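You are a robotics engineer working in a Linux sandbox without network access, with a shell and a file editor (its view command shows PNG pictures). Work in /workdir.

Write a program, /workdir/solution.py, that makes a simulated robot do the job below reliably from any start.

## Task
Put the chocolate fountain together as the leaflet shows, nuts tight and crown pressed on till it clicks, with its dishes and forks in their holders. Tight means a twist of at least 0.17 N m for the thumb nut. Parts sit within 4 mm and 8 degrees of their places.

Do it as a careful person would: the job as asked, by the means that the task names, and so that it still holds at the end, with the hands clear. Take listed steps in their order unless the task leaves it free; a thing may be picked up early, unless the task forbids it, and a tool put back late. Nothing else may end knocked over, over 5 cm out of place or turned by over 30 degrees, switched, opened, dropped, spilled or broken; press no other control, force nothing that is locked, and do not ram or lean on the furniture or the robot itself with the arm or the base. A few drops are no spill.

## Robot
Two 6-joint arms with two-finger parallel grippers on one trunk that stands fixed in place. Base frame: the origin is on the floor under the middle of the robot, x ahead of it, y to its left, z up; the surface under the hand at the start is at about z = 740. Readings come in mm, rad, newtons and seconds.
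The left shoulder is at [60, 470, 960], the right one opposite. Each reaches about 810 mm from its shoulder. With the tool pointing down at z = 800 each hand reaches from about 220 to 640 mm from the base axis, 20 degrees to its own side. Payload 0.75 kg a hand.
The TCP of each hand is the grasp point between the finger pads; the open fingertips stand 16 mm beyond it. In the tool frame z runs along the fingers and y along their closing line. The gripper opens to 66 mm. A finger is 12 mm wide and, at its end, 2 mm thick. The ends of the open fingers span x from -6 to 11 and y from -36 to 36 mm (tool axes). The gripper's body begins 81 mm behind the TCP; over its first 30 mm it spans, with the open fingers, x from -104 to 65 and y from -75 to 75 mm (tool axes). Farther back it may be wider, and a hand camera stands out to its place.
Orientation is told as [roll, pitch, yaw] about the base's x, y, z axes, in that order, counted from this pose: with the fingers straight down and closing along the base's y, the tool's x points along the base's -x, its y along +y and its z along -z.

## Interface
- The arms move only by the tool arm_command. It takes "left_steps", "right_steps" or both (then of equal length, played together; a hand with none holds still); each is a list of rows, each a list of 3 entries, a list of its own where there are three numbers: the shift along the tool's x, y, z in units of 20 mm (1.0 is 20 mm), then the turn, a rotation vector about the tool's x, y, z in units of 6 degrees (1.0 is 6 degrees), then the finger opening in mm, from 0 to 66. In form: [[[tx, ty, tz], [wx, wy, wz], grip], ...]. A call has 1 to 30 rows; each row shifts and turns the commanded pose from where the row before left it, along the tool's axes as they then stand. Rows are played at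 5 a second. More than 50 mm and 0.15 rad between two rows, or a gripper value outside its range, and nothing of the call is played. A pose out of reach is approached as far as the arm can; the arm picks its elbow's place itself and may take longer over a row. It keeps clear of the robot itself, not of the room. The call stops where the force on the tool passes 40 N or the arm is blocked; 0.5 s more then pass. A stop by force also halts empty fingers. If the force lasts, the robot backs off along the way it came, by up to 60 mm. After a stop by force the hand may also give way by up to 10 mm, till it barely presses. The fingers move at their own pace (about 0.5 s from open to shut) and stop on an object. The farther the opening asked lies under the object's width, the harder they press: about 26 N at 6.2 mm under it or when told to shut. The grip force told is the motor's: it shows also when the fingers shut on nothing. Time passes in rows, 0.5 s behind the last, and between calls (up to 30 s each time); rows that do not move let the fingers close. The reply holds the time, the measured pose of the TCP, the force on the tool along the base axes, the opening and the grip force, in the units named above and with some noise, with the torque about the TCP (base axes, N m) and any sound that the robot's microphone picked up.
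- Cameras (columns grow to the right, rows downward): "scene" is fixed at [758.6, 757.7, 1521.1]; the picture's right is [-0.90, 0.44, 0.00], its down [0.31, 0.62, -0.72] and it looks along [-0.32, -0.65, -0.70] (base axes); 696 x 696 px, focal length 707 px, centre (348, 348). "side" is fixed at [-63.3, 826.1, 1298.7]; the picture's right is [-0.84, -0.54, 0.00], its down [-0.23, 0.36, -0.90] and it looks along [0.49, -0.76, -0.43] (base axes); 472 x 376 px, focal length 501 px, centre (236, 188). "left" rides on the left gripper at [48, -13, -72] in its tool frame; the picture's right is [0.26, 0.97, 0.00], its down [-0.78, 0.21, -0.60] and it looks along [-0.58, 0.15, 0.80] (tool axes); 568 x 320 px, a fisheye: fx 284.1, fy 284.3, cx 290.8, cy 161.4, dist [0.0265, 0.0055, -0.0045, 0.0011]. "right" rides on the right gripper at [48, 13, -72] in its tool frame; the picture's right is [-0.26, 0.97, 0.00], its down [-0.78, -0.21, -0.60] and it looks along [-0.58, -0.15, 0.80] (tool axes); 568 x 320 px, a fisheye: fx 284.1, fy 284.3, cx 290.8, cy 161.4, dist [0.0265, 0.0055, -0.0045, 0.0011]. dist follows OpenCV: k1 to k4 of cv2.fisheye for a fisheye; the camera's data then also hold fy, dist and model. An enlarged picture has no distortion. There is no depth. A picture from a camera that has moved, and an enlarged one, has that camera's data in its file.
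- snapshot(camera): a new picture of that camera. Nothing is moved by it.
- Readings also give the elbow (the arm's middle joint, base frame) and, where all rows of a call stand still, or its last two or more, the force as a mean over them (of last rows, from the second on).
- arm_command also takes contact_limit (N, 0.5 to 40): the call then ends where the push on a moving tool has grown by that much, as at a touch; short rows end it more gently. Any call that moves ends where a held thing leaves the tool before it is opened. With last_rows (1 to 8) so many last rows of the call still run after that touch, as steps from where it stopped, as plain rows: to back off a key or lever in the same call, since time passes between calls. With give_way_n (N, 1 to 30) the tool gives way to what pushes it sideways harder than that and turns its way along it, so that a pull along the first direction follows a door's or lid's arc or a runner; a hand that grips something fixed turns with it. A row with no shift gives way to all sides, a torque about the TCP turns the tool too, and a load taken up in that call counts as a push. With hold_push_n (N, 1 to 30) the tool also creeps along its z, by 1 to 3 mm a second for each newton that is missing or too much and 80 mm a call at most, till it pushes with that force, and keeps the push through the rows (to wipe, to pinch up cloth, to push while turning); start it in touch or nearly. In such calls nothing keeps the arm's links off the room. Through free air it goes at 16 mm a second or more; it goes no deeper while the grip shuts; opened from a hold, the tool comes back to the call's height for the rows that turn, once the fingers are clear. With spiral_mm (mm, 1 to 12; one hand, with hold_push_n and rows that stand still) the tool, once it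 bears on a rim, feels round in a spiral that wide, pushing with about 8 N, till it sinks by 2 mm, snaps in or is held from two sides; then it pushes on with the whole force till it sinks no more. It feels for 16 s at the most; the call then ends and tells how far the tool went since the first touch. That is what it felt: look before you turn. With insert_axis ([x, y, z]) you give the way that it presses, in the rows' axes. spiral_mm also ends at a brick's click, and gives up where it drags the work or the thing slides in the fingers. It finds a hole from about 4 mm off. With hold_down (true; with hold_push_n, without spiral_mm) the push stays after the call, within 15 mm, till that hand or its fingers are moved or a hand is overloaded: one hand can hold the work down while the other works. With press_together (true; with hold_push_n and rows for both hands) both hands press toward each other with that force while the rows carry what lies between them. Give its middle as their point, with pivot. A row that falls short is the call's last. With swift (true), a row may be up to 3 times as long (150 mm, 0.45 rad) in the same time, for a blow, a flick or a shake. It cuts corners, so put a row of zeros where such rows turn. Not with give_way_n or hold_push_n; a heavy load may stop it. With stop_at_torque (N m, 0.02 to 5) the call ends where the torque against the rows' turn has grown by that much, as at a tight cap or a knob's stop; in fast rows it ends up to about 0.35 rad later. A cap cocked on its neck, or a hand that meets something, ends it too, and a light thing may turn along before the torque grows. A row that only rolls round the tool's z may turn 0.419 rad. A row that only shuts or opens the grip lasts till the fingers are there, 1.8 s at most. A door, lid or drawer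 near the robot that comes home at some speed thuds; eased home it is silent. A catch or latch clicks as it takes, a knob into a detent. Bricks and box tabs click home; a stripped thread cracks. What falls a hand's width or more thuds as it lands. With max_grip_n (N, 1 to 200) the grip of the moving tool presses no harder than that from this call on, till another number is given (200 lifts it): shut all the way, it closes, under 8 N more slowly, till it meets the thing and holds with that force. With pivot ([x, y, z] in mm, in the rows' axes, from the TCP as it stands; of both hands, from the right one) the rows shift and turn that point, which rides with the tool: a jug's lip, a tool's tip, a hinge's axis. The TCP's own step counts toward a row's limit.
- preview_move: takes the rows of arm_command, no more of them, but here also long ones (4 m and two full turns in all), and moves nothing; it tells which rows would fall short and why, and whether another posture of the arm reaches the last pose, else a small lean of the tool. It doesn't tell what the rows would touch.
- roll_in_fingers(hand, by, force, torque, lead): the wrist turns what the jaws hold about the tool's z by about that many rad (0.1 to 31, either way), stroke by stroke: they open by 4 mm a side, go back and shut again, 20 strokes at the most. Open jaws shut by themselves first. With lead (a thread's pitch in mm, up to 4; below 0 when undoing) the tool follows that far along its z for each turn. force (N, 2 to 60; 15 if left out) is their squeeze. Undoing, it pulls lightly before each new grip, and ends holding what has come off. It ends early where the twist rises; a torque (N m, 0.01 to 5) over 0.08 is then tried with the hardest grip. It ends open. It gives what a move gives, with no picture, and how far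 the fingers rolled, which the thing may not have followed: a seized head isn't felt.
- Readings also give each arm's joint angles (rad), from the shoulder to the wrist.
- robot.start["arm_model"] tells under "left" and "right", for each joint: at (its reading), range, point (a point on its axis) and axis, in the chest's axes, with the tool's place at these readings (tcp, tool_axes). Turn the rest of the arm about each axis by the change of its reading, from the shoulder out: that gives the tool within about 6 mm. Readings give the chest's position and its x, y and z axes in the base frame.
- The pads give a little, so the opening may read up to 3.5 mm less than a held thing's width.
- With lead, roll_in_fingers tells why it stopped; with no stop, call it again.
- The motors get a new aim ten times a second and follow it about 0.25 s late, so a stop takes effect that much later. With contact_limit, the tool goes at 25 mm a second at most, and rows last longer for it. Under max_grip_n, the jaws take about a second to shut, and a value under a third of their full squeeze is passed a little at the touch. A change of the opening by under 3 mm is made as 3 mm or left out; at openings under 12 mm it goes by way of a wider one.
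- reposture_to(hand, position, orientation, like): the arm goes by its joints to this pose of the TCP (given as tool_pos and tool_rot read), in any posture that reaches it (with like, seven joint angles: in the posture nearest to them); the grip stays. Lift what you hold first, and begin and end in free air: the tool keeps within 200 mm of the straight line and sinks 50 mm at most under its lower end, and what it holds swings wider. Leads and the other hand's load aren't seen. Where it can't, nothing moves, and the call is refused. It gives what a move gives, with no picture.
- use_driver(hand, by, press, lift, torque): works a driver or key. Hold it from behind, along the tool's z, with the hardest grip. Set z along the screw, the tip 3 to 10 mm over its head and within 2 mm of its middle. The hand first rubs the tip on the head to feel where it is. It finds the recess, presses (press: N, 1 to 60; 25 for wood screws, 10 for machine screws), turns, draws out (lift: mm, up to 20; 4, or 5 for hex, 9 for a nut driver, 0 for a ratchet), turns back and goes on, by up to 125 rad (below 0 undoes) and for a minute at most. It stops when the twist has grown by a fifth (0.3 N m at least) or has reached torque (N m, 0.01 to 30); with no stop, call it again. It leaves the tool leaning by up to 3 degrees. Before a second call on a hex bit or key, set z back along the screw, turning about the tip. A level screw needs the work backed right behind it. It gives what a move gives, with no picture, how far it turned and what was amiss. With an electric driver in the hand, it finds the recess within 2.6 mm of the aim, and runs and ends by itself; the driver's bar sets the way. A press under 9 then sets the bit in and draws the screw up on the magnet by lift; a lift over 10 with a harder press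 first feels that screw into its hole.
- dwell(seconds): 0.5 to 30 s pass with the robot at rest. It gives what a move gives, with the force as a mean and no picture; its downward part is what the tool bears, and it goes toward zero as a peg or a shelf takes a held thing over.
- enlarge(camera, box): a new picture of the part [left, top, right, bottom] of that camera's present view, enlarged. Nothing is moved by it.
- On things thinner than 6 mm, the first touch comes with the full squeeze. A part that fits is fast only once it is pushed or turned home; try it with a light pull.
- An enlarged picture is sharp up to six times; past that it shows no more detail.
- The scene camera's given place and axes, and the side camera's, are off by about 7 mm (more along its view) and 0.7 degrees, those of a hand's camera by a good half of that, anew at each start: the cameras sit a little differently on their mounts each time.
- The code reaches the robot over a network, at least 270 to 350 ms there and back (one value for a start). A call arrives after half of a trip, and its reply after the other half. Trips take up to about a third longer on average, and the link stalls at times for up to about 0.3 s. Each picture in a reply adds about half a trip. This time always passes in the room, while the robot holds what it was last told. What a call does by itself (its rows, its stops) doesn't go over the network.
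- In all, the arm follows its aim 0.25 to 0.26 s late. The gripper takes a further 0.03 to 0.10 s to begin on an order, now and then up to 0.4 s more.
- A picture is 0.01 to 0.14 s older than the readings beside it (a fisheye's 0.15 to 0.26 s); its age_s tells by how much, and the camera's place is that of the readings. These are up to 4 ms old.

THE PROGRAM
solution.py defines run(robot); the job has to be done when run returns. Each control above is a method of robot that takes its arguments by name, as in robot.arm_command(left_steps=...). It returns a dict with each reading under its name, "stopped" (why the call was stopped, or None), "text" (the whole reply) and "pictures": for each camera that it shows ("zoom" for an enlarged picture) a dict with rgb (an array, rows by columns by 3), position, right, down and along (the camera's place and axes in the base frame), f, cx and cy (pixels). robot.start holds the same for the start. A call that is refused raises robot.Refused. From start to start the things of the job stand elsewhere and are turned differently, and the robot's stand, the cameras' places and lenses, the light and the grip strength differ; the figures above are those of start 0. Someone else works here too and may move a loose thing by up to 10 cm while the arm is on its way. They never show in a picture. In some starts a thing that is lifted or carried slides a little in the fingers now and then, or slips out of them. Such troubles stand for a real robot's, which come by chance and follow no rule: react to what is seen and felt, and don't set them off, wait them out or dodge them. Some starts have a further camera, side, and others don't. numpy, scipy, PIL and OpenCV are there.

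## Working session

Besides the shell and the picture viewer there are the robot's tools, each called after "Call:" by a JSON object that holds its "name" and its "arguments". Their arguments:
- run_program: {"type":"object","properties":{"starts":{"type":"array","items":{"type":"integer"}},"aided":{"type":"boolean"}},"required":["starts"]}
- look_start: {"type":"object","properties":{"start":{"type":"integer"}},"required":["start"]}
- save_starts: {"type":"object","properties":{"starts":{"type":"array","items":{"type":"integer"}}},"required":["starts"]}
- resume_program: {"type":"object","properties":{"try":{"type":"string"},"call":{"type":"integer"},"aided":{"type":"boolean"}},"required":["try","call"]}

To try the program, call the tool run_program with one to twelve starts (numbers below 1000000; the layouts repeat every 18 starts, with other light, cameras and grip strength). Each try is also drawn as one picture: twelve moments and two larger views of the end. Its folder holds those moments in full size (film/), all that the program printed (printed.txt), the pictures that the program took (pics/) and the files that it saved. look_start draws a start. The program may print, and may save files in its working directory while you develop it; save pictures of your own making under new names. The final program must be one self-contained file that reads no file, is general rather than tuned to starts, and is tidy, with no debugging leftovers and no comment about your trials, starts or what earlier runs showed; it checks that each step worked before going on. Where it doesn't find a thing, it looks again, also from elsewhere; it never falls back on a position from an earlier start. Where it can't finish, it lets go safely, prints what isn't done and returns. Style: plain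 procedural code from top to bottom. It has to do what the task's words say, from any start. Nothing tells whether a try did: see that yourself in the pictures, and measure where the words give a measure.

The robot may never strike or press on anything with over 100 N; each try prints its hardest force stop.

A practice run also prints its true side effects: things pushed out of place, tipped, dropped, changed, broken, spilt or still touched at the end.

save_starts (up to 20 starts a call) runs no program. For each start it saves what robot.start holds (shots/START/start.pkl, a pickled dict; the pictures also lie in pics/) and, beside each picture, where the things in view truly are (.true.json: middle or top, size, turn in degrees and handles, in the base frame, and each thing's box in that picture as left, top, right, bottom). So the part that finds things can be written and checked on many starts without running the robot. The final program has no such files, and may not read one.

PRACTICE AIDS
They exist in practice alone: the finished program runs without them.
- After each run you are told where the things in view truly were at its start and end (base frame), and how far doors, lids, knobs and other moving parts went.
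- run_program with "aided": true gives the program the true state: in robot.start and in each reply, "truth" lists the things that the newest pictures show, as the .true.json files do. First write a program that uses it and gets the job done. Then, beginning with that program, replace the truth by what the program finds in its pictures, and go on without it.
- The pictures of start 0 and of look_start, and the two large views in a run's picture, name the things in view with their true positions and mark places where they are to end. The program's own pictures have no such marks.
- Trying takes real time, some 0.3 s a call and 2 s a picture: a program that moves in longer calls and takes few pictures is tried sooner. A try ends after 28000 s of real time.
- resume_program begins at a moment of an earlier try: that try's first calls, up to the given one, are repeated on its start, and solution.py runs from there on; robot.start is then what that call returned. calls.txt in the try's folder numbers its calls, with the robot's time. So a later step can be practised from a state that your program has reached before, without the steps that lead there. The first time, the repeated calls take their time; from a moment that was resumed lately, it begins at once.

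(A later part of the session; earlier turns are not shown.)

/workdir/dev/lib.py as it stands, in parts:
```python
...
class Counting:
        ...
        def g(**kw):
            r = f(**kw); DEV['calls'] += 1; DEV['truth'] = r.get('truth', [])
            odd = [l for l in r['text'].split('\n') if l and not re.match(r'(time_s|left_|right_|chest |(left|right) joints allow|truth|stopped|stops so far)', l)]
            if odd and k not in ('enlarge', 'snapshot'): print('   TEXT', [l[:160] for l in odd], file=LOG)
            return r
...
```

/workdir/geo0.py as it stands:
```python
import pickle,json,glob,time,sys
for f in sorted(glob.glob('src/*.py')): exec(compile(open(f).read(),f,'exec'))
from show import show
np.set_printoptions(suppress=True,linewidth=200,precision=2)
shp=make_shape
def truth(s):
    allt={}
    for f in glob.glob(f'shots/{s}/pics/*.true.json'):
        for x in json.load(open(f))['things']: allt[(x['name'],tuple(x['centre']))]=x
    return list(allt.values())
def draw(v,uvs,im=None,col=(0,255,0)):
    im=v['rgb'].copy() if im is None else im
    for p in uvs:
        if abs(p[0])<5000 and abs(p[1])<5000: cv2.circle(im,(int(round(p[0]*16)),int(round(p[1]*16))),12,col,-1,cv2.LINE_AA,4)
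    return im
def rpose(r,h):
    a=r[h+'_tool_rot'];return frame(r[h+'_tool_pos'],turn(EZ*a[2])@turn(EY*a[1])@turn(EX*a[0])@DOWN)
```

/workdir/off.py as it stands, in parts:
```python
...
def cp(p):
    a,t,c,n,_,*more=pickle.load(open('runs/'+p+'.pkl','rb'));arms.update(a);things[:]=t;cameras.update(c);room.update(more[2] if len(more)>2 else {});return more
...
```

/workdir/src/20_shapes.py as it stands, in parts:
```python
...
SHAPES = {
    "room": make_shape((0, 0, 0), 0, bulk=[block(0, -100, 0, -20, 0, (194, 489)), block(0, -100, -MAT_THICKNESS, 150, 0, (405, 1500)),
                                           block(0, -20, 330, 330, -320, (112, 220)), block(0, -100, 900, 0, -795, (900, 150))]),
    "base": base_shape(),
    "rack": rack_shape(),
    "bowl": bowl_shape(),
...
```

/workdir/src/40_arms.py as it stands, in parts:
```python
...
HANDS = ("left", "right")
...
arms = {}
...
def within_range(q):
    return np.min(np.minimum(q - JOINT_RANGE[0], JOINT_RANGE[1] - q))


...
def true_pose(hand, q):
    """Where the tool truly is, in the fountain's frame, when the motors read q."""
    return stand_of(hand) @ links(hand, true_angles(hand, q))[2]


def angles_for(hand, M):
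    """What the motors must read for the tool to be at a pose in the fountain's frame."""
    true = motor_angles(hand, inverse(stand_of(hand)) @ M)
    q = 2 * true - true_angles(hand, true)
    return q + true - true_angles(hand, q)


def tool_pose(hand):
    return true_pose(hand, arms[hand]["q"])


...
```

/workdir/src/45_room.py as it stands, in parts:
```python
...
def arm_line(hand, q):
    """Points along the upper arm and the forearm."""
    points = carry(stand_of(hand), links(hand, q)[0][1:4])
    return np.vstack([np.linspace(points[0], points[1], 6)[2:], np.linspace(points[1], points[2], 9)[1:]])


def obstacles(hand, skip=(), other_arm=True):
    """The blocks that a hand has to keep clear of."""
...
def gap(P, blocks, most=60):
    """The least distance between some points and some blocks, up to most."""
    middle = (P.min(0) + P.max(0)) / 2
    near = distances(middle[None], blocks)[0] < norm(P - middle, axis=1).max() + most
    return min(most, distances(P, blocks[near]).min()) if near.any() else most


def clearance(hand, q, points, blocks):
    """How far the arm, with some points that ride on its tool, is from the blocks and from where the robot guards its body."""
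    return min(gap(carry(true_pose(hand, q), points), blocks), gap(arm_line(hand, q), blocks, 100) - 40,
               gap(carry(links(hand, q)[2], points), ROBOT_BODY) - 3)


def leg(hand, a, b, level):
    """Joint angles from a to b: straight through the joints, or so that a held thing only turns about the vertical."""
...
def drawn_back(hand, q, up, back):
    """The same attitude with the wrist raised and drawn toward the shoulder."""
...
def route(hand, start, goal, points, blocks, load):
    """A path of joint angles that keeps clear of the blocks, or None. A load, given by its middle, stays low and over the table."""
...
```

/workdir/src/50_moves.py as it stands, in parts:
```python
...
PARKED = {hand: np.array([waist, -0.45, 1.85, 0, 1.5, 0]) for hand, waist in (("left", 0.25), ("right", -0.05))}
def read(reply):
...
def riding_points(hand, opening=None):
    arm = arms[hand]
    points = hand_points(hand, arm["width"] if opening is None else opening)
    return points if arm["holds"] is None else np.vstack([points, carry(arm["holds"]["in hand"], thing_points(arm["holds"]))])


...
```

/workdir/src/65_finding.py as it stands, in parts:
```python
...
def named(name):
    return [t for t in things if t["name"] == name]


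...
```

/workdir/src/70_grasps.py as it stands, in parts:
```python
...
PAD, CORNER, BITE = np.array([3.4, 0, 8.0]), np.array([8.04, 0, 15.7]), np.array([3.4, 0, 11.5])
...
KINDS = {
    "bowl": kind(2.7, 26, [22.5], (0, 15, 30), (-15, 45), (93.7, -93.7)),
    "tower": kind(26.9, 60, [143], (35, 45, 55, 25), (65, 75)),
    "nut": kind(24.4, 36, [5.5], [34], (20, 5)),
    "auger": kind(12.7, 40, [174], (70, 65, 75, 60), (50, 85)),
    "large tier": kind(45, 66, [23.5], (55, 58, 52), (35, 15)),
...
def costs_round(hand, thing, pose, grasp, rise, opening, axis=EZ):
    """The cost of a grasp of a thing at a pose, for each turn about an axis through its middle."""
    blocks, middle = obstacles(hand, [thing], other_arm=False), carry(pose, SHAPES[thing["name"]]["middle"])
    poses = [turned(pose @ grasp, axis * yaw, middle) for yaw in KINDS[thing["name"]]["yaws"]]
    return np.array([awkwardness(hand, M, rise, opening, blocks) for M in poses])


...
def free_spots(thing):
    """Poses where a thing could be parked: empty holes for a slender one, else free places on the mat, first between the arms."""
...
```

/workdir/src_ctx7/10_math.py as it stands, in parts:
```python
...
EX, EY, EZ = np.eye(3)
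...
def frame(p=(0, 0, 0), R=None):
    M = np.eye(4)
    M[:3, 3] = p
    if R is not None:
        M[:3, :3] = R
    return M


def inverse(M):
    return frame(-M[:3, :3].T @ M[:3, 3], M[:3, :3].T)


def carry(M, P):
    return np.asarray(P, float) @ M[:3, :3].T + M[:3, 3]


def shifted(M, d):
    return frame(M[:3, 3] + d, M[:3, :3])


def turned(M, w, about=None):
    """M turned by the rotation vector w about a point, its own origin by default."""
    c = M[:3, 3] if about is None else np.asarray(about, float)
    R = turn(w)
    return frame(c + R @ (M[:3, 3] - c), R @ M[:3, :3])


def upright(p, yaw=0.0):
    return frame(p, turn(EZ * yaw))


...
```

View /workdir/pics/m1.png

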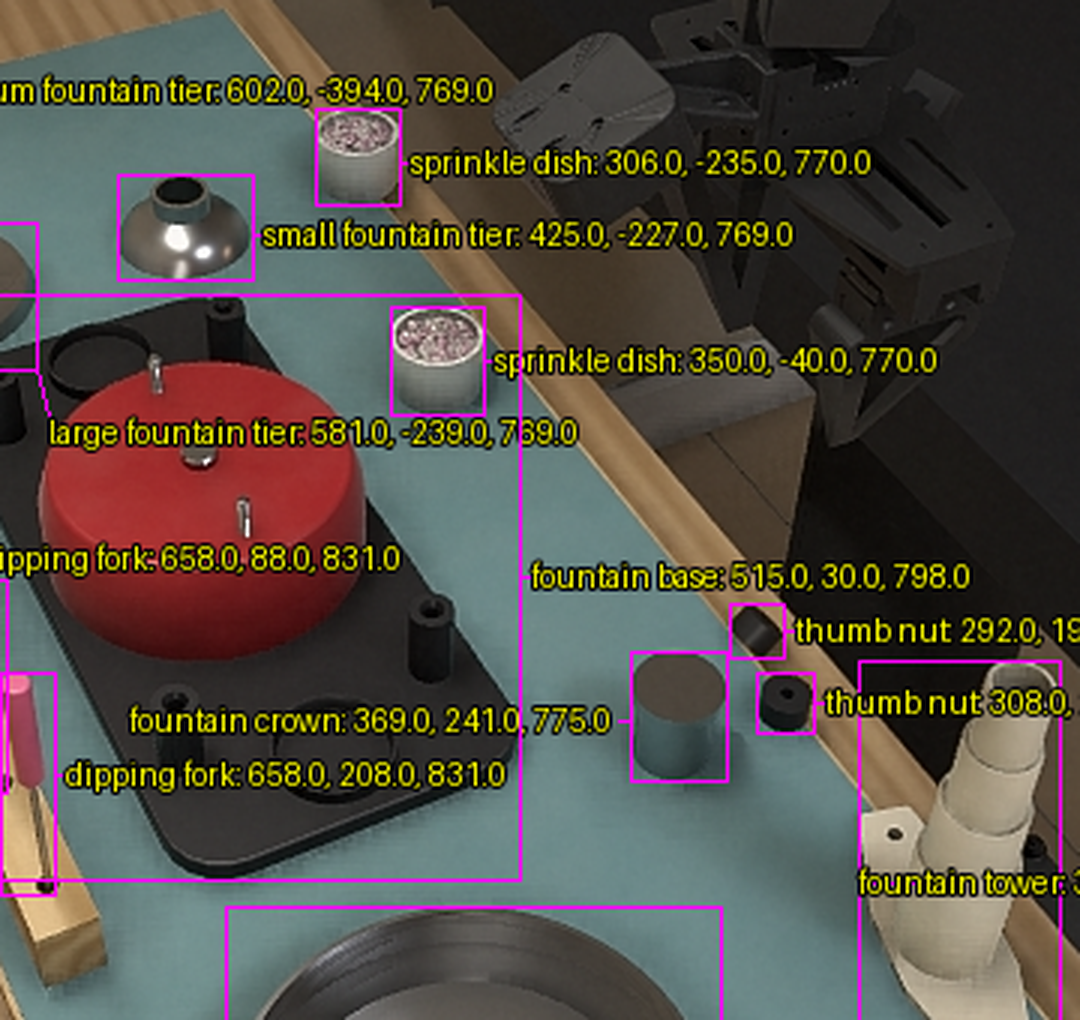

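```bash
cd /workdir && cat > t40.py <<'E'
import glob,re,numpy as np
for f in sorted(glob.glob('runs/040*/log.txt')+glob.glob('runs/037*/log.txt')):
    L=open(f).read().split('\n');out=[]
    for i,l in enumerate(L):
        if 'MEASURED fork' in l and any('lean fork' in x for x in L[i-6:i]) and 'peck' not in L[i-1]:
            v=[float(x) for x in re.findall(r'-?\d+\.\d*',l)]
            p=np.array(v[:2]);a=np.array(v[3:5])*np.pi/180
            if abs(v[2])<3: out.append('f%.1f m%.1f c%.1f l%.1f%s'%(np.hypot(*p),np.hypot(*(p+40*a)),np.hypot(*(p+79*a)),np.hypot(*a)*57.3,'' if l.endswith(('[3, 1, 3]')) else '?'))
    if out: print(f[5:-8],' | '.join(out))
E
python3 t40.py; grep -h "lean fork" runs/040_start110/log.txt | head -30
```

```text
040_start110 f0.7 m0.5 c0.6 l0.5? | f0.3 m0.3 c0.3 l0.2 | f0.7 m2.0 c4.0 l3.0 | f3.4 m4.3 c5.3 l1.7?
040_start112 f2.3 m4.2 c6.6 l3.8? | f0.4 m0.6 c0.8 l0.3? | f2.6 m0.4 c3.3 l4.3 | f7.3 m3.5 c1.1 l5.5? | f0.8 m1.5 c2.9 l2.2
040_start115 f1.5 m1.1 c0.8 l0.8? | f0.6 m1.7 c3.1 l2.2 | f0.9 m0.9 c1.0 l0.1? | f1.0 m1.6 c4.1 l3.6
040_start118 f1.5 m1.6 c4.1 l3.8? | f0.8 m1.0 c1.2 l0.3 | f1.7 m0.9 c3.0 l3.3 | f2.3 m0.7 c3.2 l3.9?
040_start122 f0.5 m1.8 c4.1 l3.3? | f0.2 m1.7 c3.6 l2.8 | f0.7 m0.5 c0.5 l0.3 | f1.2 m1.8 c4.7 l4.2
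040_start124 f0.5 m1.2 c2.1 l1.5 | f1.0 m2.0 c4.8 l4.1 | f1.3 m1.7 c4.5 l4.2? | f0.7 m1.8 c4.2 l3.5
040_start505 f1.2 m2.7 c5.1 l3.8? | f1.8 m1.4 c1.1 l0.5? | f2.4 m3.1 c4.3 l2.4? | f2.1 m1.8 c1.5 l0.5?
040_start507 f5.8 m2.1 c2.9 l5.9? | f5.6 m4.6 c4.4 l2.9? | f2.6 m1.7 c0.8 l1.4? | f1.5 m3.1 c4.7 l2.4? | f0.8 m1.6 c3.1 l2.4?
040_start513 f0.4 m1.5 c3.1 l2.4? | f2.3 m1.3 c3.2 l3.6? | f1.0 m1.7 c4.4 l4.0? | f0.8 m1.9 c4.0 l3.2?
040_start521 f0.6 m1.5 c3.5 l3.0? | f2.4 m0.9 c3.2 l3.9? | f0.3 m0.6 c1.1 l0.8? | f2.2 m1.4 c2.5 l2.8?
[1633] lean fork scene o247 0.90 n184 [164.82 174.58   0.24] lean [-2.36 -4.17] yaw -0.66
[1633] lean fork side o248 0.90 n184 [164.82 174.58   0.24] lean [-2.36 -4.17] yaw -0.66
[1753] lean fork scene o267 0.80 n78 [ -64.29 -124.26   11.67] lean [ 3.04 -0.06] yaw 14.03
[1753] lean fork side o268 0.80 n78 [ -64.29 -124.26   11.67] lean [ 3.04 -0.06] yaw 14.03
[1814] lean fork scene o290 0.89 n178 [  64.63 -124.64   12.08] lean [0.03 0.69] yaw 84.87
[1814] lean fork right o291 0.89 n178 [  64.63 -124.64   12.08] lean [0.03 0.69] yaw 84.87
[1814] lean fork side o292 0.89 n178 [  64.63 -124.64   12.08] lean [0.03 0.69] yaw 84.87
[1825] lean fork scene o296 0.93 n181 [162.13 112.26   0.2 ] lean [2.2  4.59] yaw -0.69
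[1825] lean fork side o297 0.93 n181 [162.13 112.26   0.2 ] lean [2.2  4.59] yaw -0.69
[1896] lean fork scene o316 0.87 n270 [ -63.74 -123.96   11.57] lean [-0.13  0.11] yaw -35.08
[1896] lean fork left o317 0.87 n270 [ -63.74 -123.96   11.57] lean [-0.13  0.11] yaw -35.08
[1896] lean fork side o318 0.87 n270 [ -63.74 -123.96   11.57] lean [-0.13  0.11] yaw -35.08
[1911] lean fork scene o322 0.90 n196 [162.42  54.91   0.31] lean [-2.31 -4.41] yaw -0.50
[1911] lean fork side o323 0.90 n196 [162.42  54.91   0.31] lean [-2.31 -4.41] yaw -0.50
[1989] lean fork scene o342 0.86 n179 [-64.23 123.58  11.82] lean [ 2.65 -0.77] yaw -44.88
[1989] lean fork left o343 0.86 n179 [-64.23 123.58  11.82] lean [ 2.65 -0.77] yaw -44.88
[1989] lean fork side o344 0.86 n179 [-64.23 123.58  11.82] lean [ 2.65 -0.77] yaw -44.88
[2000] lean fork scene o348 0.87 n194 [161.19  -4.95   0.26] lean [-2.27 -4.56] yaw -2.77
[2000] lean fork side o349 0.87 n194 [161.19  -4.95   0.26] lean [-2.27 -4.56] yaw -2.77
[2080] lean fork scene o365 0.74 n119 [ 64.65 122.87  11.82] lean [ 1.32 -0.08] yaw -15.11
[2080] lean fork left o366 0.74 n119 [ 64.65 122.87  11.82] lean [ 1.32 -0.08] yaw -15.11
[2080] lean fork side o367 0.74 n119 [ 64.65 122.87  11.82] lean [ 1.32 -0.08] yaw -15.11
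```

```bash
cd /workdir && for r in runs/040*; do echo $r $(grep -c stroke $r/log.txt) $(grep BASE $r/log.txt | awk '{gsub(/[\[\]]/," ");printf "(%.0f %.0f) ",$5,$6}' | sed 's/(-0 -0) //g;s/(0 0) //g;s/(-0 0) //g;s/(0 -0) //g'); done; grep -n "TROUBLE" runs/040*/log.txt | cut -c1-150
```

```text
runs/040_start110 153 (-1 4) (-9 7) (-6 -3)
runs/040_start112 162 (-3 3) (-3 -7) (-1 -0)
runs/040_start115 143 (-0 1) (-4 1) (-5 -6)
runs/040_start118 140 (-1 3) (-8 6) (-5 -5)
runs/040_start122 146 (-0 -2) (-1 1) (-1 -1)
runs/040_start124 133 (-2 3) (-3 -3)
runs/040_start504 0
runs/040_start505 146 (-5 3) (-5 3) (-3 3) (-7 -7)
runs/040_start507 143 (-0 1) (-2 -3)
runs/040_start513 131 (1 -0) (-1 1) (-3 -3)
runs/040_start516 0
runs/040_start521 148 (-2 2) (-2 -5)
runs/040_start112/log.txt:540:[2064] TROUBLE the fork has not stayed in its place
runs/040_start122/log.txt:137:[616] TROUBLE the left hand has lost hold of its nut
runs/040_start122/log.txt:142:[663] TROUBLE the left hand has lost hold of its nut
runs/040_start122/log.txt:374:[1569] TROUBLE the right arm was stopped in row 12 (right hand): the held thing left the tool; the commanded pose is now
runs/040_start122/log.txt:442:[1762] TROUBLE the fork sits badly in the left hand
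runs/040_start124/log.txt:81:[428] TROUBLE the left hand has lost hold of its nut
runs/040_start124/log.txt:266:[1171] TROUBLE the right arm was stopped in row 6 (right hand): the held thing left the tool; the commanded pose is now 
runs/040_start124/log.txt:350:[1545] TROUBLE the dish is not where it was
runs/040_start505/log.txt:131:[585] TROUBLE the nut is not where it was
runs/040_start507/log.txt:375:[1522] TROUBLE there is no free way for the right arm
runs/040_start507/log.txt:413:[1705] TROUBLE the fork has not stayed in its place
runs/040_start507/log.txt:432:[1782] TROUBLE the fork has not stayed in its place
runs/040_start507/log.txt:499:[2016] TROUBLE the fork is not to be found
runs/040_start507/log.txt:502:[2016] TROUBLE the fork is not to be found
runs/040_start513/log.txt:134:[582] TROUBLE the left hand has lost hold of its nut
```

```bash
cd /workdir && awk '/CHECKPOINT 02p/,/CHECKPOINT 02 /' runs/040_start122/log.txt | grep -v TEXT | cut -c1-130 | head -90
```

```text
[288] CHECKPOINT 02p call 154
[297] screw nut left o63 0.78 n214 [-1.54 52.81 85.2 ] lean [-0.21 -0.12] yaw 45.51
[316] stroke [-1.8   1.08  0.14] [-2.57 -0.84  1.6 ] w 23.0 lag 13.7 tw 0.11 g 32.3 []
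[321] stroke [-0.54  0.81 -0.47] [-2.86  0.25 -1.28] w 23.0 lag 3.6 tw 0.06 g 32.4 []
[325] stroke [-1.1   0.25  0.35] [-3.28 -0.59 -0.24] w 23.0 lag 7.4 tw 0.08 g 32.4 []
[329] stroke [-0.48 -0.08 -0.33] [-3.34 -1.08 -0.79] w 23.0 lag 13.7 tw 0.03 g 31.6 []
[333] stroke [ 0.26 -0.26 -0.3 ] [-3.67 -1.36 -0.96] w 22.7 lag 8.4 tw 0.03 g 31.6 []
[337] stroke [-0.3   0.48  0.43] [-3.14 -0.35 -0.42] w 23.0 lag 11.9 tw 0.08 g 31.5 []
[338] screw nut left o64 0.84 n202 [-2.62 53.74 84.93] lean [-0.04 -0.05] yaw -0.00
[343] stroke [-0.25 -0.38  0.69] [-2.17 -0.47 -0.04] w 23.0 lag 9.5 tw 0.04 g 32.5 []
[348] stroke [-0.35 -0.44  0.28] [-4.04 -6.03  3.5 ] w 21.0 lag 13.5 tw 0.07 g 31.7 []
[352] stroke [-0.45 -0.18 -0.06] [-2.07 -0.46 -0.63] w 23.2 lag 5.6 tw 0.05 g 33.0 []
[356] stroke [-0.24 -0.04  0.17] [-2.32 -0.28 -0.51] w 23.0 lag 12.2 tw 0.11 g 32.2 []
[360] stroke [0.54 0.56 0.67] [-2.67 -1.34  0.02] w 23.0 lag 10.3 tw 0.09 g 32.4 []
[364] stroke [ 0.43 -0.04  0.05] [-2.9  -1.01 -0.69] w 23.0 lag 10.8 tw 0.08 g 32.2 []
[365] screw nut left o65 0.81 n197 [-2.67 53.46 84.23] lean [-0.06 -0.02] yaw -0.00
[370] stroke [-0.1  -0.48  0.21] [-2.9  -1.31 -0.25] w 23.0 lag 15.1 tw 0.07 g 32.0 []
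[374] stroke [0.11 0.   0.52] [-2.54 -1.49 -0.03] w 23.0 lag 13.6 tw 0.07 g 32.1 []
[378] stroke [-0.24 -0.59 -0.1 ] [-2.91 -1.65 -0.69] w 23.0 lag 8.4 tw 0.04 g 31.6 []
[382] stroke [ 0.11  0.05 -0.55] [-2.26 -0.27 -1.29] w 23.5 lag 2.1 tw 0.04 g 32.7 []
[387] stroke [ 0.26 -0.2  -0.09] [-3.63 -5.56  4.76] w 21.0 lag 13.0 tw 0.16 g 31.2 []
[391] stroke [ 0.49  0.5  -0.28] [-2.27 -0.01 -1.36] w 23.5 lag 6.9 tw -0.05 g 32.9 []
[392] screw nut left o66 0.83 n190 [-2.83 53.35 83.59] lean [-0.04 -0.04] yaw -0.00
[397] stroke [0.36 0.23 0.33] [-1.57 -0.36 -0.48] w 23.2 lag 5.2 tw 0.07 g 32.8 []
[401] stroke [0.4  0.73 0.14] [-1.51  0.08 -0.7 ] w 23.0 lag 8.5 tw 0.06 g 32.3 []
[405] stroke [ 0.13 -0.66 -0.08] [-1.81 -0.75 -0.48] w 23.2 lag 9.0 tw 0.11 g 32.7 []
[410] stroke [ 0.1   0.07 -0.41] [-2.23 -1.04 -0.38] w 23.2 lag 12.9 tw 0.08 g 30.5 []
[414] stroke [-0.58  0.01 -0.16] [-2.49 -0.4  -0.77] w 23.2 lag 11.9 tw 0.05 g 30.7 []
[418] stroke [-0.2  -0.01 -0.21] [-2.63 -1.44 -0.97] w 23.0 lag 10.8 tw 0.12 g 31.3 []
[419] screw nut left o67 0.83 n189 [-2.88 52.88 83.16] lean [-0.04 -0.04] yaw -0.00
[424] stroke [0.15 0.21 0.06] [-2.66 -1.37 -0.84] w 23.0 lag 10.3 tw 0.14 g 31.5 []
[428] stroke [-0.07 -0.4  -0.16] [-3.41 -1.38 -0.92] w 23.0 lag 13.6 tw 0.08 g 31.1 []
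[432] stroke [ 0.05 -0.5  -0.31] [-3.28 -2.04 -0.55] w 22.7 lag 11.4 tw 0.06 g 30.7 []
[436] stroke [-0.08 -0.89 -0.23] [-4.   -5.05  1.7 ] w 21.6 lag 12.9 tw 0.07 g 32.2 []
[440] stroke [ 0.21 -0.24  0.04] [-3.21 -2.02 -0.77] w 23.0 lag 16.4 tw 0.14 g 31.9 []
[444] stroke [-0.13 -0.33 -0.  ] [-3.42 -1.63 -0.74] w 23.0 lag 11.5 tw 0.11 g 31.7 []
[446] screw nut left o68 0.81 n190 [-3.12 52.91 82.74] lean [-0.05 -0.03] yaw -0.00
[451] stroke [ 0.3  -0.37  0.02] [-3.11 -1.58 -0.68] w 23.0 lag 10.4 tw 0.00 g 31.7 []
[455] stroke [ 0.1  -0.73  0.26] [-3.06 -2.28 -0.31] w 22.7 lag 12.4 tw 0.12 g 31.0 []
[459] stroke [ 0.04 -0.15 -0.28] [-2.21 -0.33 -0.2 ] w 23.5 lag 4.5 tw -0.01 g 32.9 []
[463] stroke [ 0.06 -0.41  0.09] [-2.14 -0.64 -0.44] w 23.0 lag 7.5 tw 0.08 g 32.7 []
[467] stroke [ 0.13 -0.31 -0.01] [-2.23 -0.71 -1.2 ] w 23.0 lag 7.5 tw 0.04 g 32.4 []
[472] stroke [ 0.05 -0.86 -0.23] [-2.54 -0.99 -0.81] w 23.0 lag 9.3 tw 0.08 g 32.4 []
[473] screw nut left o69 0.77 n182 [-3.15 52.8  82.13] lean [-0.04 -0.02] yaw -0.00
[478] stroke [-0.18 -0.2   0.26] [-2.63 -0.6  -0.48] w 23.0 lag 6.7 tw 0.07 g 32.9 []
[482] stroke [-0.15  0.3  -0.32] [-2.9  -1.11 -1.3 ] w 23.2 lag 9.4 tw 0.10 g 31.3 []
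[486] stroke [-0.21 -0.31 -0.44] [-3.22 -1.4  -1.08] w 23.0 lag 7.5 tw 0.11 g 31.8 []
[490] stroke [ 0.21 -0.59 -0.25] [-3.25 -1.69 -0.88] w 23.0 lag 9.8 tw 0.05 g 31.9 []
[494] stroke [ 0.22 -0.13  0.12] [-2.95 -1.55 -0.62] w 23.0 lag 15.4 tw 0.04 g 32.3 []
[498] stroke [ 0.   -0.52 -0.2 ] [-2.94 -1.54 -0.55] w 23.0 lag 11.1 tw 0.08 g 32.5 []
[500] screw nut left o70 0.81 n184 [-3.16 52.83 81.87] lean [-0.04 -0.04] yaw -0.00
[505] stroke [-0.42 -0.45  0.38] [-2.83 -1.64 -0.61] w 23.0 lag 12.6 tw 0.06 g 31.6 []
[509] stroke [ 0.01 -0.63 -0.58] [-3.03 -1.99 -1.41] w 23.0 lag 6.7 tw 0.06 g 31.9 []
[513] stroke [ 0.19 -0.37 -0.33] [-2.82 -1.55 -1.57] w 23.0 lag 9.1 tw 0.05 g 30.9 []
[517] stroke [-0.42 -0.49 -0.5 ] [-2.87 -0.71 -1.19] w 23.2 lag 9.1 tw 0.08 g 31.3 []
[521] stroke [ 0.55 -0.01  0.01] [-2.81 -0.78 -0.74] w 23.0 lag 5.2 tw -0.03 g 32.3 []
[525] stroke [ 0.46  0.17 -0.66] [-2.76 -0.52 -1.76] w 23.0 lag 7.1 tw 0.05 g 33.0 []
[526] screw nut left o71 0.78 n174 [-3.47 53.35 81.54] lean [-0.03 -0.09] yaw -0.00
[531] stroke [-0.37 -0.23 -0.19] [-2.43 -0.7  -1.11] w 23.0 lag 7.4 tw 0.02 g 32.4 []
[535] stroke [ 0.02  0.01 -0.31] [-2.45 -0.92 -1.09] w 23.2 lag 9.8 tw 0.09 g 31.3 []
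[540] stroke [ 0.35  0.32 -0.22] [-2.82 -1.22 -0.85] w 23.2 lag 13.1 tw 0.09 g 31.3 []
[544] stroke [ 0.08  0.23 -0.2 ] [-2.02 -0.63 -1.02] w 23.8 lag 13.0 tw 0.06 g 32.4 []
[548] stroke [-0.58  0.    0.09] [-1.94 -0.83 -0.55] w 23.2 lag 9.5 tw -0.01 g 32.0 []
[552] stroke [ 0.16  0.38 -0.4 ] [-1.97 -0.21 -0.78] w 23.0 lag 10.5 tw 0.02 g 31.9 []
[553] screw nut left o72 0.76 n169 [-3.37 53.06 80.67] lean [-0.03 -0.08] yaw -0.00
[558] stroke [-0.22 -0.66  0.05] [-2.56 -1.51 -0.61] w 23.0 lag 9.8 tw 0.10 g 32.9 []
[562] stroke [ 0.25 -0.62 -0.08] [-2.95 -1.75 -0.77] w 23.0 lag 13.0 tw 0.08 g 31.7 []
[566] stroke [-0.67 -0.29  0.07] [-2.66 -2.23 -0.72] w 23.2 lag 18.7 tw 0.11 g 31.4 []
[570] stroke [-0.18 -0.31  0.19] [-3.03 -1.69 -1.28] w 23.2 lag 10.8 tw 0.07 g 31.5 []
[574] stroke [-0.27 -0.2  -0.34] [-2.81 -1.63 -0.93] w 23.0 lag 10.0 tw 0.06 g 31.9 []
[579] stroke [-0.37 -0.48 -0.16] [-3.08 -1.93 -1.1 ] w 23.2 lag 16.7 tw 0.17 g 31.1 []
[580] screw nut left o73 0.79 n168 [-3.4  52.73 80.05] lean [-0.03 -0.08] yaw -0.00
[585] stroke [-0.07 -0.39  0.11] [-2.92 -1.67 -0.4 ] w 23.2 lag 10.5 tw 0.17 g 30.6 []
[589] stroke [ 0.63 -0.07 -0.1 ] [-3.09 -1.9  -0.19] w 23.0 lag 9.7 tw 0.06 g 32.0 []
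[593] stroke [0.39 0.07 0.26] [-2.87 -1.59 -0.4 ] w 23.0 lag 5.6 tw 0.03 g 31.0 []
[597] stroke [-0.65 -0.09 -0.18] [-2.42 -0.82 -0.8 ] w 23.5 lag 1.0 tw 0.02 g 32.9 []
[601] stroke [ 0.31 -0.5  -0.  ] [-2.34 -0.74 -0.28] w 23.2 lag 3.2 tw 0.06 g 32.3 []
[605] stroke [0.1  0.19 0.33] [-2.04 -0.41 -0.24] w 23.2 lag 12.1 tw 0.10 g 32.9 []
[606] screw nut left o74 0.73 n168 [-3.43 52.41 79.86] lean [-0.02 -0.05] yaw -0.00
[611] stroke [ 0.37 -0.16 -0.21] [-3.51 -4.76 -0.49] w 21.8 lag 12.8 tw 0.18 g 27.6 []
[616] stroke [ 0.45 -0.43  0.02] [-4.27 -6.87 -0.44] w 20.7 lag 29.3 tw 0.32 g 31.0 []
[616] TROUBLE the left hand has lost hold of its nut
[616]   at ('left', array([-0.64,  1.06,  0.66, -0.54,  1.24,  1.33]), array([ -6.86,  47.24, 102.05]), array([-15.5,   9. ,   1.9
[630] BASE 0.79 798 [-0.03 -1.69 -0.  ] lean [ 0. -0.] yaw 1.18
[642] screw nut left o75 0.81 n199 [-2.93 53.71 79.35] lean [ 0.   -0.03] yaw 0.00
[663] stroke [-1.21  0.67 -0.1 ] [-3.97 -5.57 -0.31] w 20.7 lag 4.0 tw 0.10 g 30.9 []
[663] TROUBLE the left hand has lost hold of its nut
[663]   at ('left', array([-0.63,  1.06,  0.66, -0.54,  1.24,  1.36]), array([ -6.23,  49.86, 102.17]), array([ 0.5, -3.4,  3.9]),
[677] BASE 0.79 816 [-0.32  0.18 -0.  ] lean [ 0. -0.] yaw 0.10
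[690] screw nut left o76 0.81 n180 [-2.63 53.19 79.34] lean [-0.03 -0.01] yaw -0.00
```

```bash
cd /workdir && sed -n 362,380p runs/040_start507/log.txt | cut -c1-220; cat > t41.py <<'E'
exec(open('off.py').read())
cp('040_start507/cp_10')
for h in HANDS: arms[h]['parked']=PARKED[h]
f=min(named('fork'),key=lambda t:t['pose'][1,3])
h='right';q=np.array([0.62,1.16,0.31,0.59,0.63,-0.78]);arms[h]['q']=q;arms[h]['width']=11
print(tool_pose(h)[:3,3])
f['pose']=upright(carry(tool_pose(h),PAD)-EZ*135);f['in hand']=inverse(tool_pose(h))@f['pose'];arms[h]['holds']=f
pts,bl=riding_points(h),obstacles(h)
print('start',clearance(h,q,pts,bl),gap(carry(true_pose(h,q),pts),bl),gap(arm_line(h,q),bl,100)-40)
for up in (0,40,80,150,260):
  for back in (0,60,120,200):
    d=drawn_back(h,q,up,back);p=leg(h,q,d,True)
    print(up,back,'%.2f'%within_range(d),d.round(2),None if p is None else np.round([clearance(h,x,pts,bl) for x in p]))
E
python3 t41.py
```

```text
[1472] MEASURED dish [-0.99 -0.12 12.69] [0.22 0.05] [3, 1]
[1478] peck aim [0. 0.] hover [ 0.58  0.33 12.12] got [-0.55  0.16  1.27] [ 0.1  1.7 -2. ]
[1480] MEASURED dish [ 0.43 -0.16  0.19] [-0.08  0.04] [3, 1]
[1486] MEASURED dish [0.57 0.07 0.3 ] [-0.03  0.08] [3, 1]
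[1486] CHECKPOINT 10p call 775
[1494] CHECKPOINT 10 call 777
[1494] BASE 0.77 392 [-0.04  0.02 -0.  ] lean [ 0. -0.] yaw -0.02
[1494] lean fork scene o191 0.85 n137 [148.76   2.58   0.2 ] lean [-2.12 -4.5 ] yaw -0.65
[1494] PLAN fork right direct 5.3 [148.76   2.58   0.2 ] [  64. -124.   12.]
[1508] close fork right o192 0.88 n72 [146.79   1.16   0.54] lean [ 0.1  -0.56] yaw -0.76
[1511] close fork right o193 0.95 n76 [146.28   1.5    0.94] lean [-0.57 -2.45] yaw -1.03
[1517] miss [-0.39  0.54  2.35] width 10.7
[1522] held fork right o194 0.91 n64 [145.68   0.96  67.98] lean [-0.16 -0.76] yaw -1.45
[1522] TROUBLE there is no free way for the right arm
[1522]   at ('left', array([ 0.25, -0.45,  1.85, -0.  ,  1.5 , -0.  ]), array([-196.39,  514.88,  365.64]), array([-0.2,  0.4, -1.3]), 65.8) ('right', array([ 0.62,  1.16,  0.31,  0.59,  0.63, -0.78]), array([140.96,  -6
[1522] CLEARING right there is no free way for the right arm
[1522] CLEARING right there is no free way for the right arm
   TEXT ['heard: thud']
[1544] BASE 0.77 395 [-0.   -0.01 -0.  ] lean [ 0. -0.] yaw 0.01
[138.38  -4.   221.43]
start 23.388312673928745 23.388312673928745 60
0 0 0.17 [ 0.62  0.92  0.78  0.85  0.45 -1.08] [23. 22. 21. 20. 19. 18. 18. 18.]
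0 60 0.09 [ 0.62  0.75  1.09  1.13  0.37 -1.38] [23. 22. 21. 20. 19. 18. 18. 19. 16. 11.  6.  1.]
0 120 0.05 [ 0.62  0.55  1.47  1.58  0.33 -1.87] [23. 22. 21. 20. 19. 18. 18. 19. 16. 11.  6.  1. -2. -1.  3.  4.  3.  3.]
0 200 0.09 [ 0.62  0.32  1.86  2.    0.37 -2.32] [23. 22. 21. 20. 19. 19. 19. 20. 16. 11.  6.  1. -2. -0.  4.  7. 10. 11. 10.  8.  4. -2.  0.  9.]
40 0 0.22 [ 0.62  0.85  0.78  0.75  0.5  -0.97] [23. 22. 22. 21. 22. 25. 25. 23.]
40 60 0.15 [ 0.62  0.72  1.03  0.92  0.43 -1.15] [23. 22. 22. 21. 21. 23. 21. 18. 15. 14. 16.]
40 120 0.07 [ 0.62  0.49  1.42  1.28  0.35 -1.55] [23. 22. 22. 21. 21. 22. 22. 17. 13. 10. 10. 11. 13. 15. 15. 12. 11.]
40 200 0.06 [ 0.62  0.25  1.81  1.69  0.34 -1.99] [23. 22. 22. 21. 21. 22. 22. 17. 14. 12. 12. 14. 16. 18. 15. 12. 11. 12. 15. 19. 23. 22. 24.]
80 0 0.23 [ 0.62  0.78  0.78  0.67  0.56 -0.88] [23. 22. 24. 26. 30. 36. 44. 53.]
80 60 0.23 [ 0.62  0.69  0.93  0.74  0.51 -0.96] [23. 22. 23. 24. 28. 32. 38. 43. 46. 43.]
80 120 0.12 [ 0.62  0.45  1.35  1.02  0.4  -1.27] [23. 22. 21. 22. 24. 27. 27. 28. 31. 35. 34. 33. 31. 27. 25. 24.]
80 200 0.06 [ 0.62  0.2   1.74  1.35  0.34 -1.62] [22. 22. 21. 22. 24. 27. 26. 27. 29. 32. 33. 31. 31. 27. 25. 24. 25. 27. 32. 38. 46. 56.]
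150 0 0.23 [ 0.62  0.65  0.78  0.56  0.66 -0.74] [23. 24. 26. 31. 40. 52. 57. 57. 57. 57. 57.]
150 60 0.23 [ 0.62  0.65  0.78  0.56  0.66 -0.74] [23. 24. 26. 31. 40. 52. 57. 57. 57. 57. 57.]
150 120 0.26 [ 0.62  0.42  1.16  0.69  0.54 -0.9 ] [23. 22. 24. 28. 33. 41. 51. 52. 50. 50. 48. 45. 44. 46. 50.]
150 200 0.16 [ 0.62  0.14  1.58  0.87  0.44 -1.1 ] [23. 22. 24. 27. 31. 37. 45. 52. 47. 44. 43. 44. 40. 39. 39. 42. 47. 54. 57. 57. 57.]
260 0 0.23 [ 0.62  0.42  0.78  0.45  0.86 -0.59] [23. 25. 30. 43. 57. 57. 57. 57. 57. 57. 57. 57. 57. 57. 57.]
260 60 0.23 [ 0.62  0.42  0.78  0.45  0.86 -0.59] [23. 25. 30. 43. 57. 57. 57. 57. 57. 57. 57. 57. 57. 57. 57.]
260 120 0.23 [ 0.62  0.42  0.78  0.45  0.86 -0.59] [23. 25. 30. 43. 57. 57. 57. 57. 57. 57. 57. 57. 57. 57. 57.]
260 200 0.46 [ 0.62  0.16  1.19  0.51  0.74 -0.67] [23. 24. 27. 33. 44. 57. 57. 57. 57. 57. 57. 57. 57. 57. 57. 57. 57. 57. 57. 57. 57.]
```

```bash
cd /workdir && grep -A1 "TROUBLE there is no free" runs/040_start507/log.txt | tail -1 | cut -c150-; cat > t41.py <<'E'
exec(open('off.py').read())
cp('040_start507/cp_10')
f=min(named('fork'),key=lambda t:t['pose'][1,3])
h='right';q=np.array([0.62,1.16,0.31,0.59,0.63,-0.78]);arms[h]['width']=11
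M=true_pose(h,q);M[:2,3]=140.96,-6.3
q=angles_for(h,M);arms[h]['q']=q;print(q,tool_pose(h)[:3,3])
f['pose']=frame([145.68,.96,67.98]);f['in hand']=inverse(tool_pose(h))@f['pose'];arms[h]['holds']=f
pts,bl=riding_points(h),obstacles(h)
print('start',clearance(h,q,pts,bl))
for up,back in ((80,0),(150,0),(150,120),(260,0),(260,200)):
    d=drawn_back(h,q,up,back);p=leg(h,q,d,True)
    print(up,back,'%.2f'%within_range(d),d.round(2),None if p is None else np.round([clearance(h,x,pts,bl) for x in p]))
load=carry(f['in hand'],SHAPES['fork']['middle'])
for spot in [frame((-130,-230,110)),frame((64,-124,67))]+[shifted(s,55*EZ) for s in free_spots(f)]:
    grasp=inverse(f['in hand']);c=costs_round(h,f,spot,grasp,0,11);g=angles_for(h,turned(spot,EZ*KINDS['fork']['yaws'][c.argmin()])@grasp)
    r=route(h,q,g,pts,bl,load);print(spot[:3,3],c.min(),g.round(2),clearance(h,g,pts,bl),None if r is None else len(r))
E
python3 t41.py
```

```text
, array([ 0.62,  1.16,  0.31,  0.59,  0.63, -0.78]), array([140.96,  -6.48, 226.73]), array([-5.2, -2.8,  2.2]), 10.7)
[ 0.61  1.19  0.24  0.57  0.66 -0.76] [140.96  -6.3  221.43]
start 26.817534809116957
80 0 0.23 [ 0.61  0.78  0.78  0.68  0.56 -0.88] [26. 26. 27. 28. 31. 34. 36. 40. 45.]
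150 0 0.23 [ 0.61  0.65  0.78  0.57  0.67 -0.75] [26. 27. 30. 34. 42. 54. 57. 57. 57. 57. 56.]
150 120 0.26 [ 0.61  0.43  1.16  0.7   0.54 -0.91] [26. 26. 27. 30. 34. 40. 45. 52. 54. 50. 48. 48. 46. 43. 43. 44.]
260 0 0.23 [ 0.61  0.42  0.78  0.45  0.86 -0.59] [26. 28. 32. 42. 56. 57. 57. 57. 57. 57. 57. 57. 57. 57. 57. 57.]
260 200 0.46 [ 0.61  0.16  1.18  0.51  0.74 -0.68] [26. 27. 30. 36. 46. 57. 57. 57. 57. 57. 57. 57. 57. 57. 57. 57. 57. 57. 57. 57. 57.]
[-130. -230.  110.] 0.6553086906764677 [ 0.26  0.07  2.05  1.23  1.16 -2.1 ] 57 29
[  64. -124.   67.] 0.6914055400596655 [ 0.39  0.65  1.29  1.26  0.87 -1.79] 14.99999680942281 16
[ -64. -124.   67.] 0.6521952055294878 [ 0.43  0.52  1.53  1.21  1.18 -2.02] 14.999998495716596 28
[  64. -124.   67.] 0.6914055400596655 [ 0.39  0.65  1.29  1.26  0.87 -1.79] 14.99999680942281 16
[-64. 124.  67.] 0.957500662792678 [ 1.18  0.89  0.85 -1.08  0.57  1.13] 14.999999312796291 None
[ 64. 124.  67.] inf [ 0.86  1.22  0.2   0.25  0.57 -0.39] -14.685075791083761 None
[147.42   2.02  55.  ] inf [ 0.61  1.22  0.23  0.58  0.65 -0.77] 20.000590398544894 1
```

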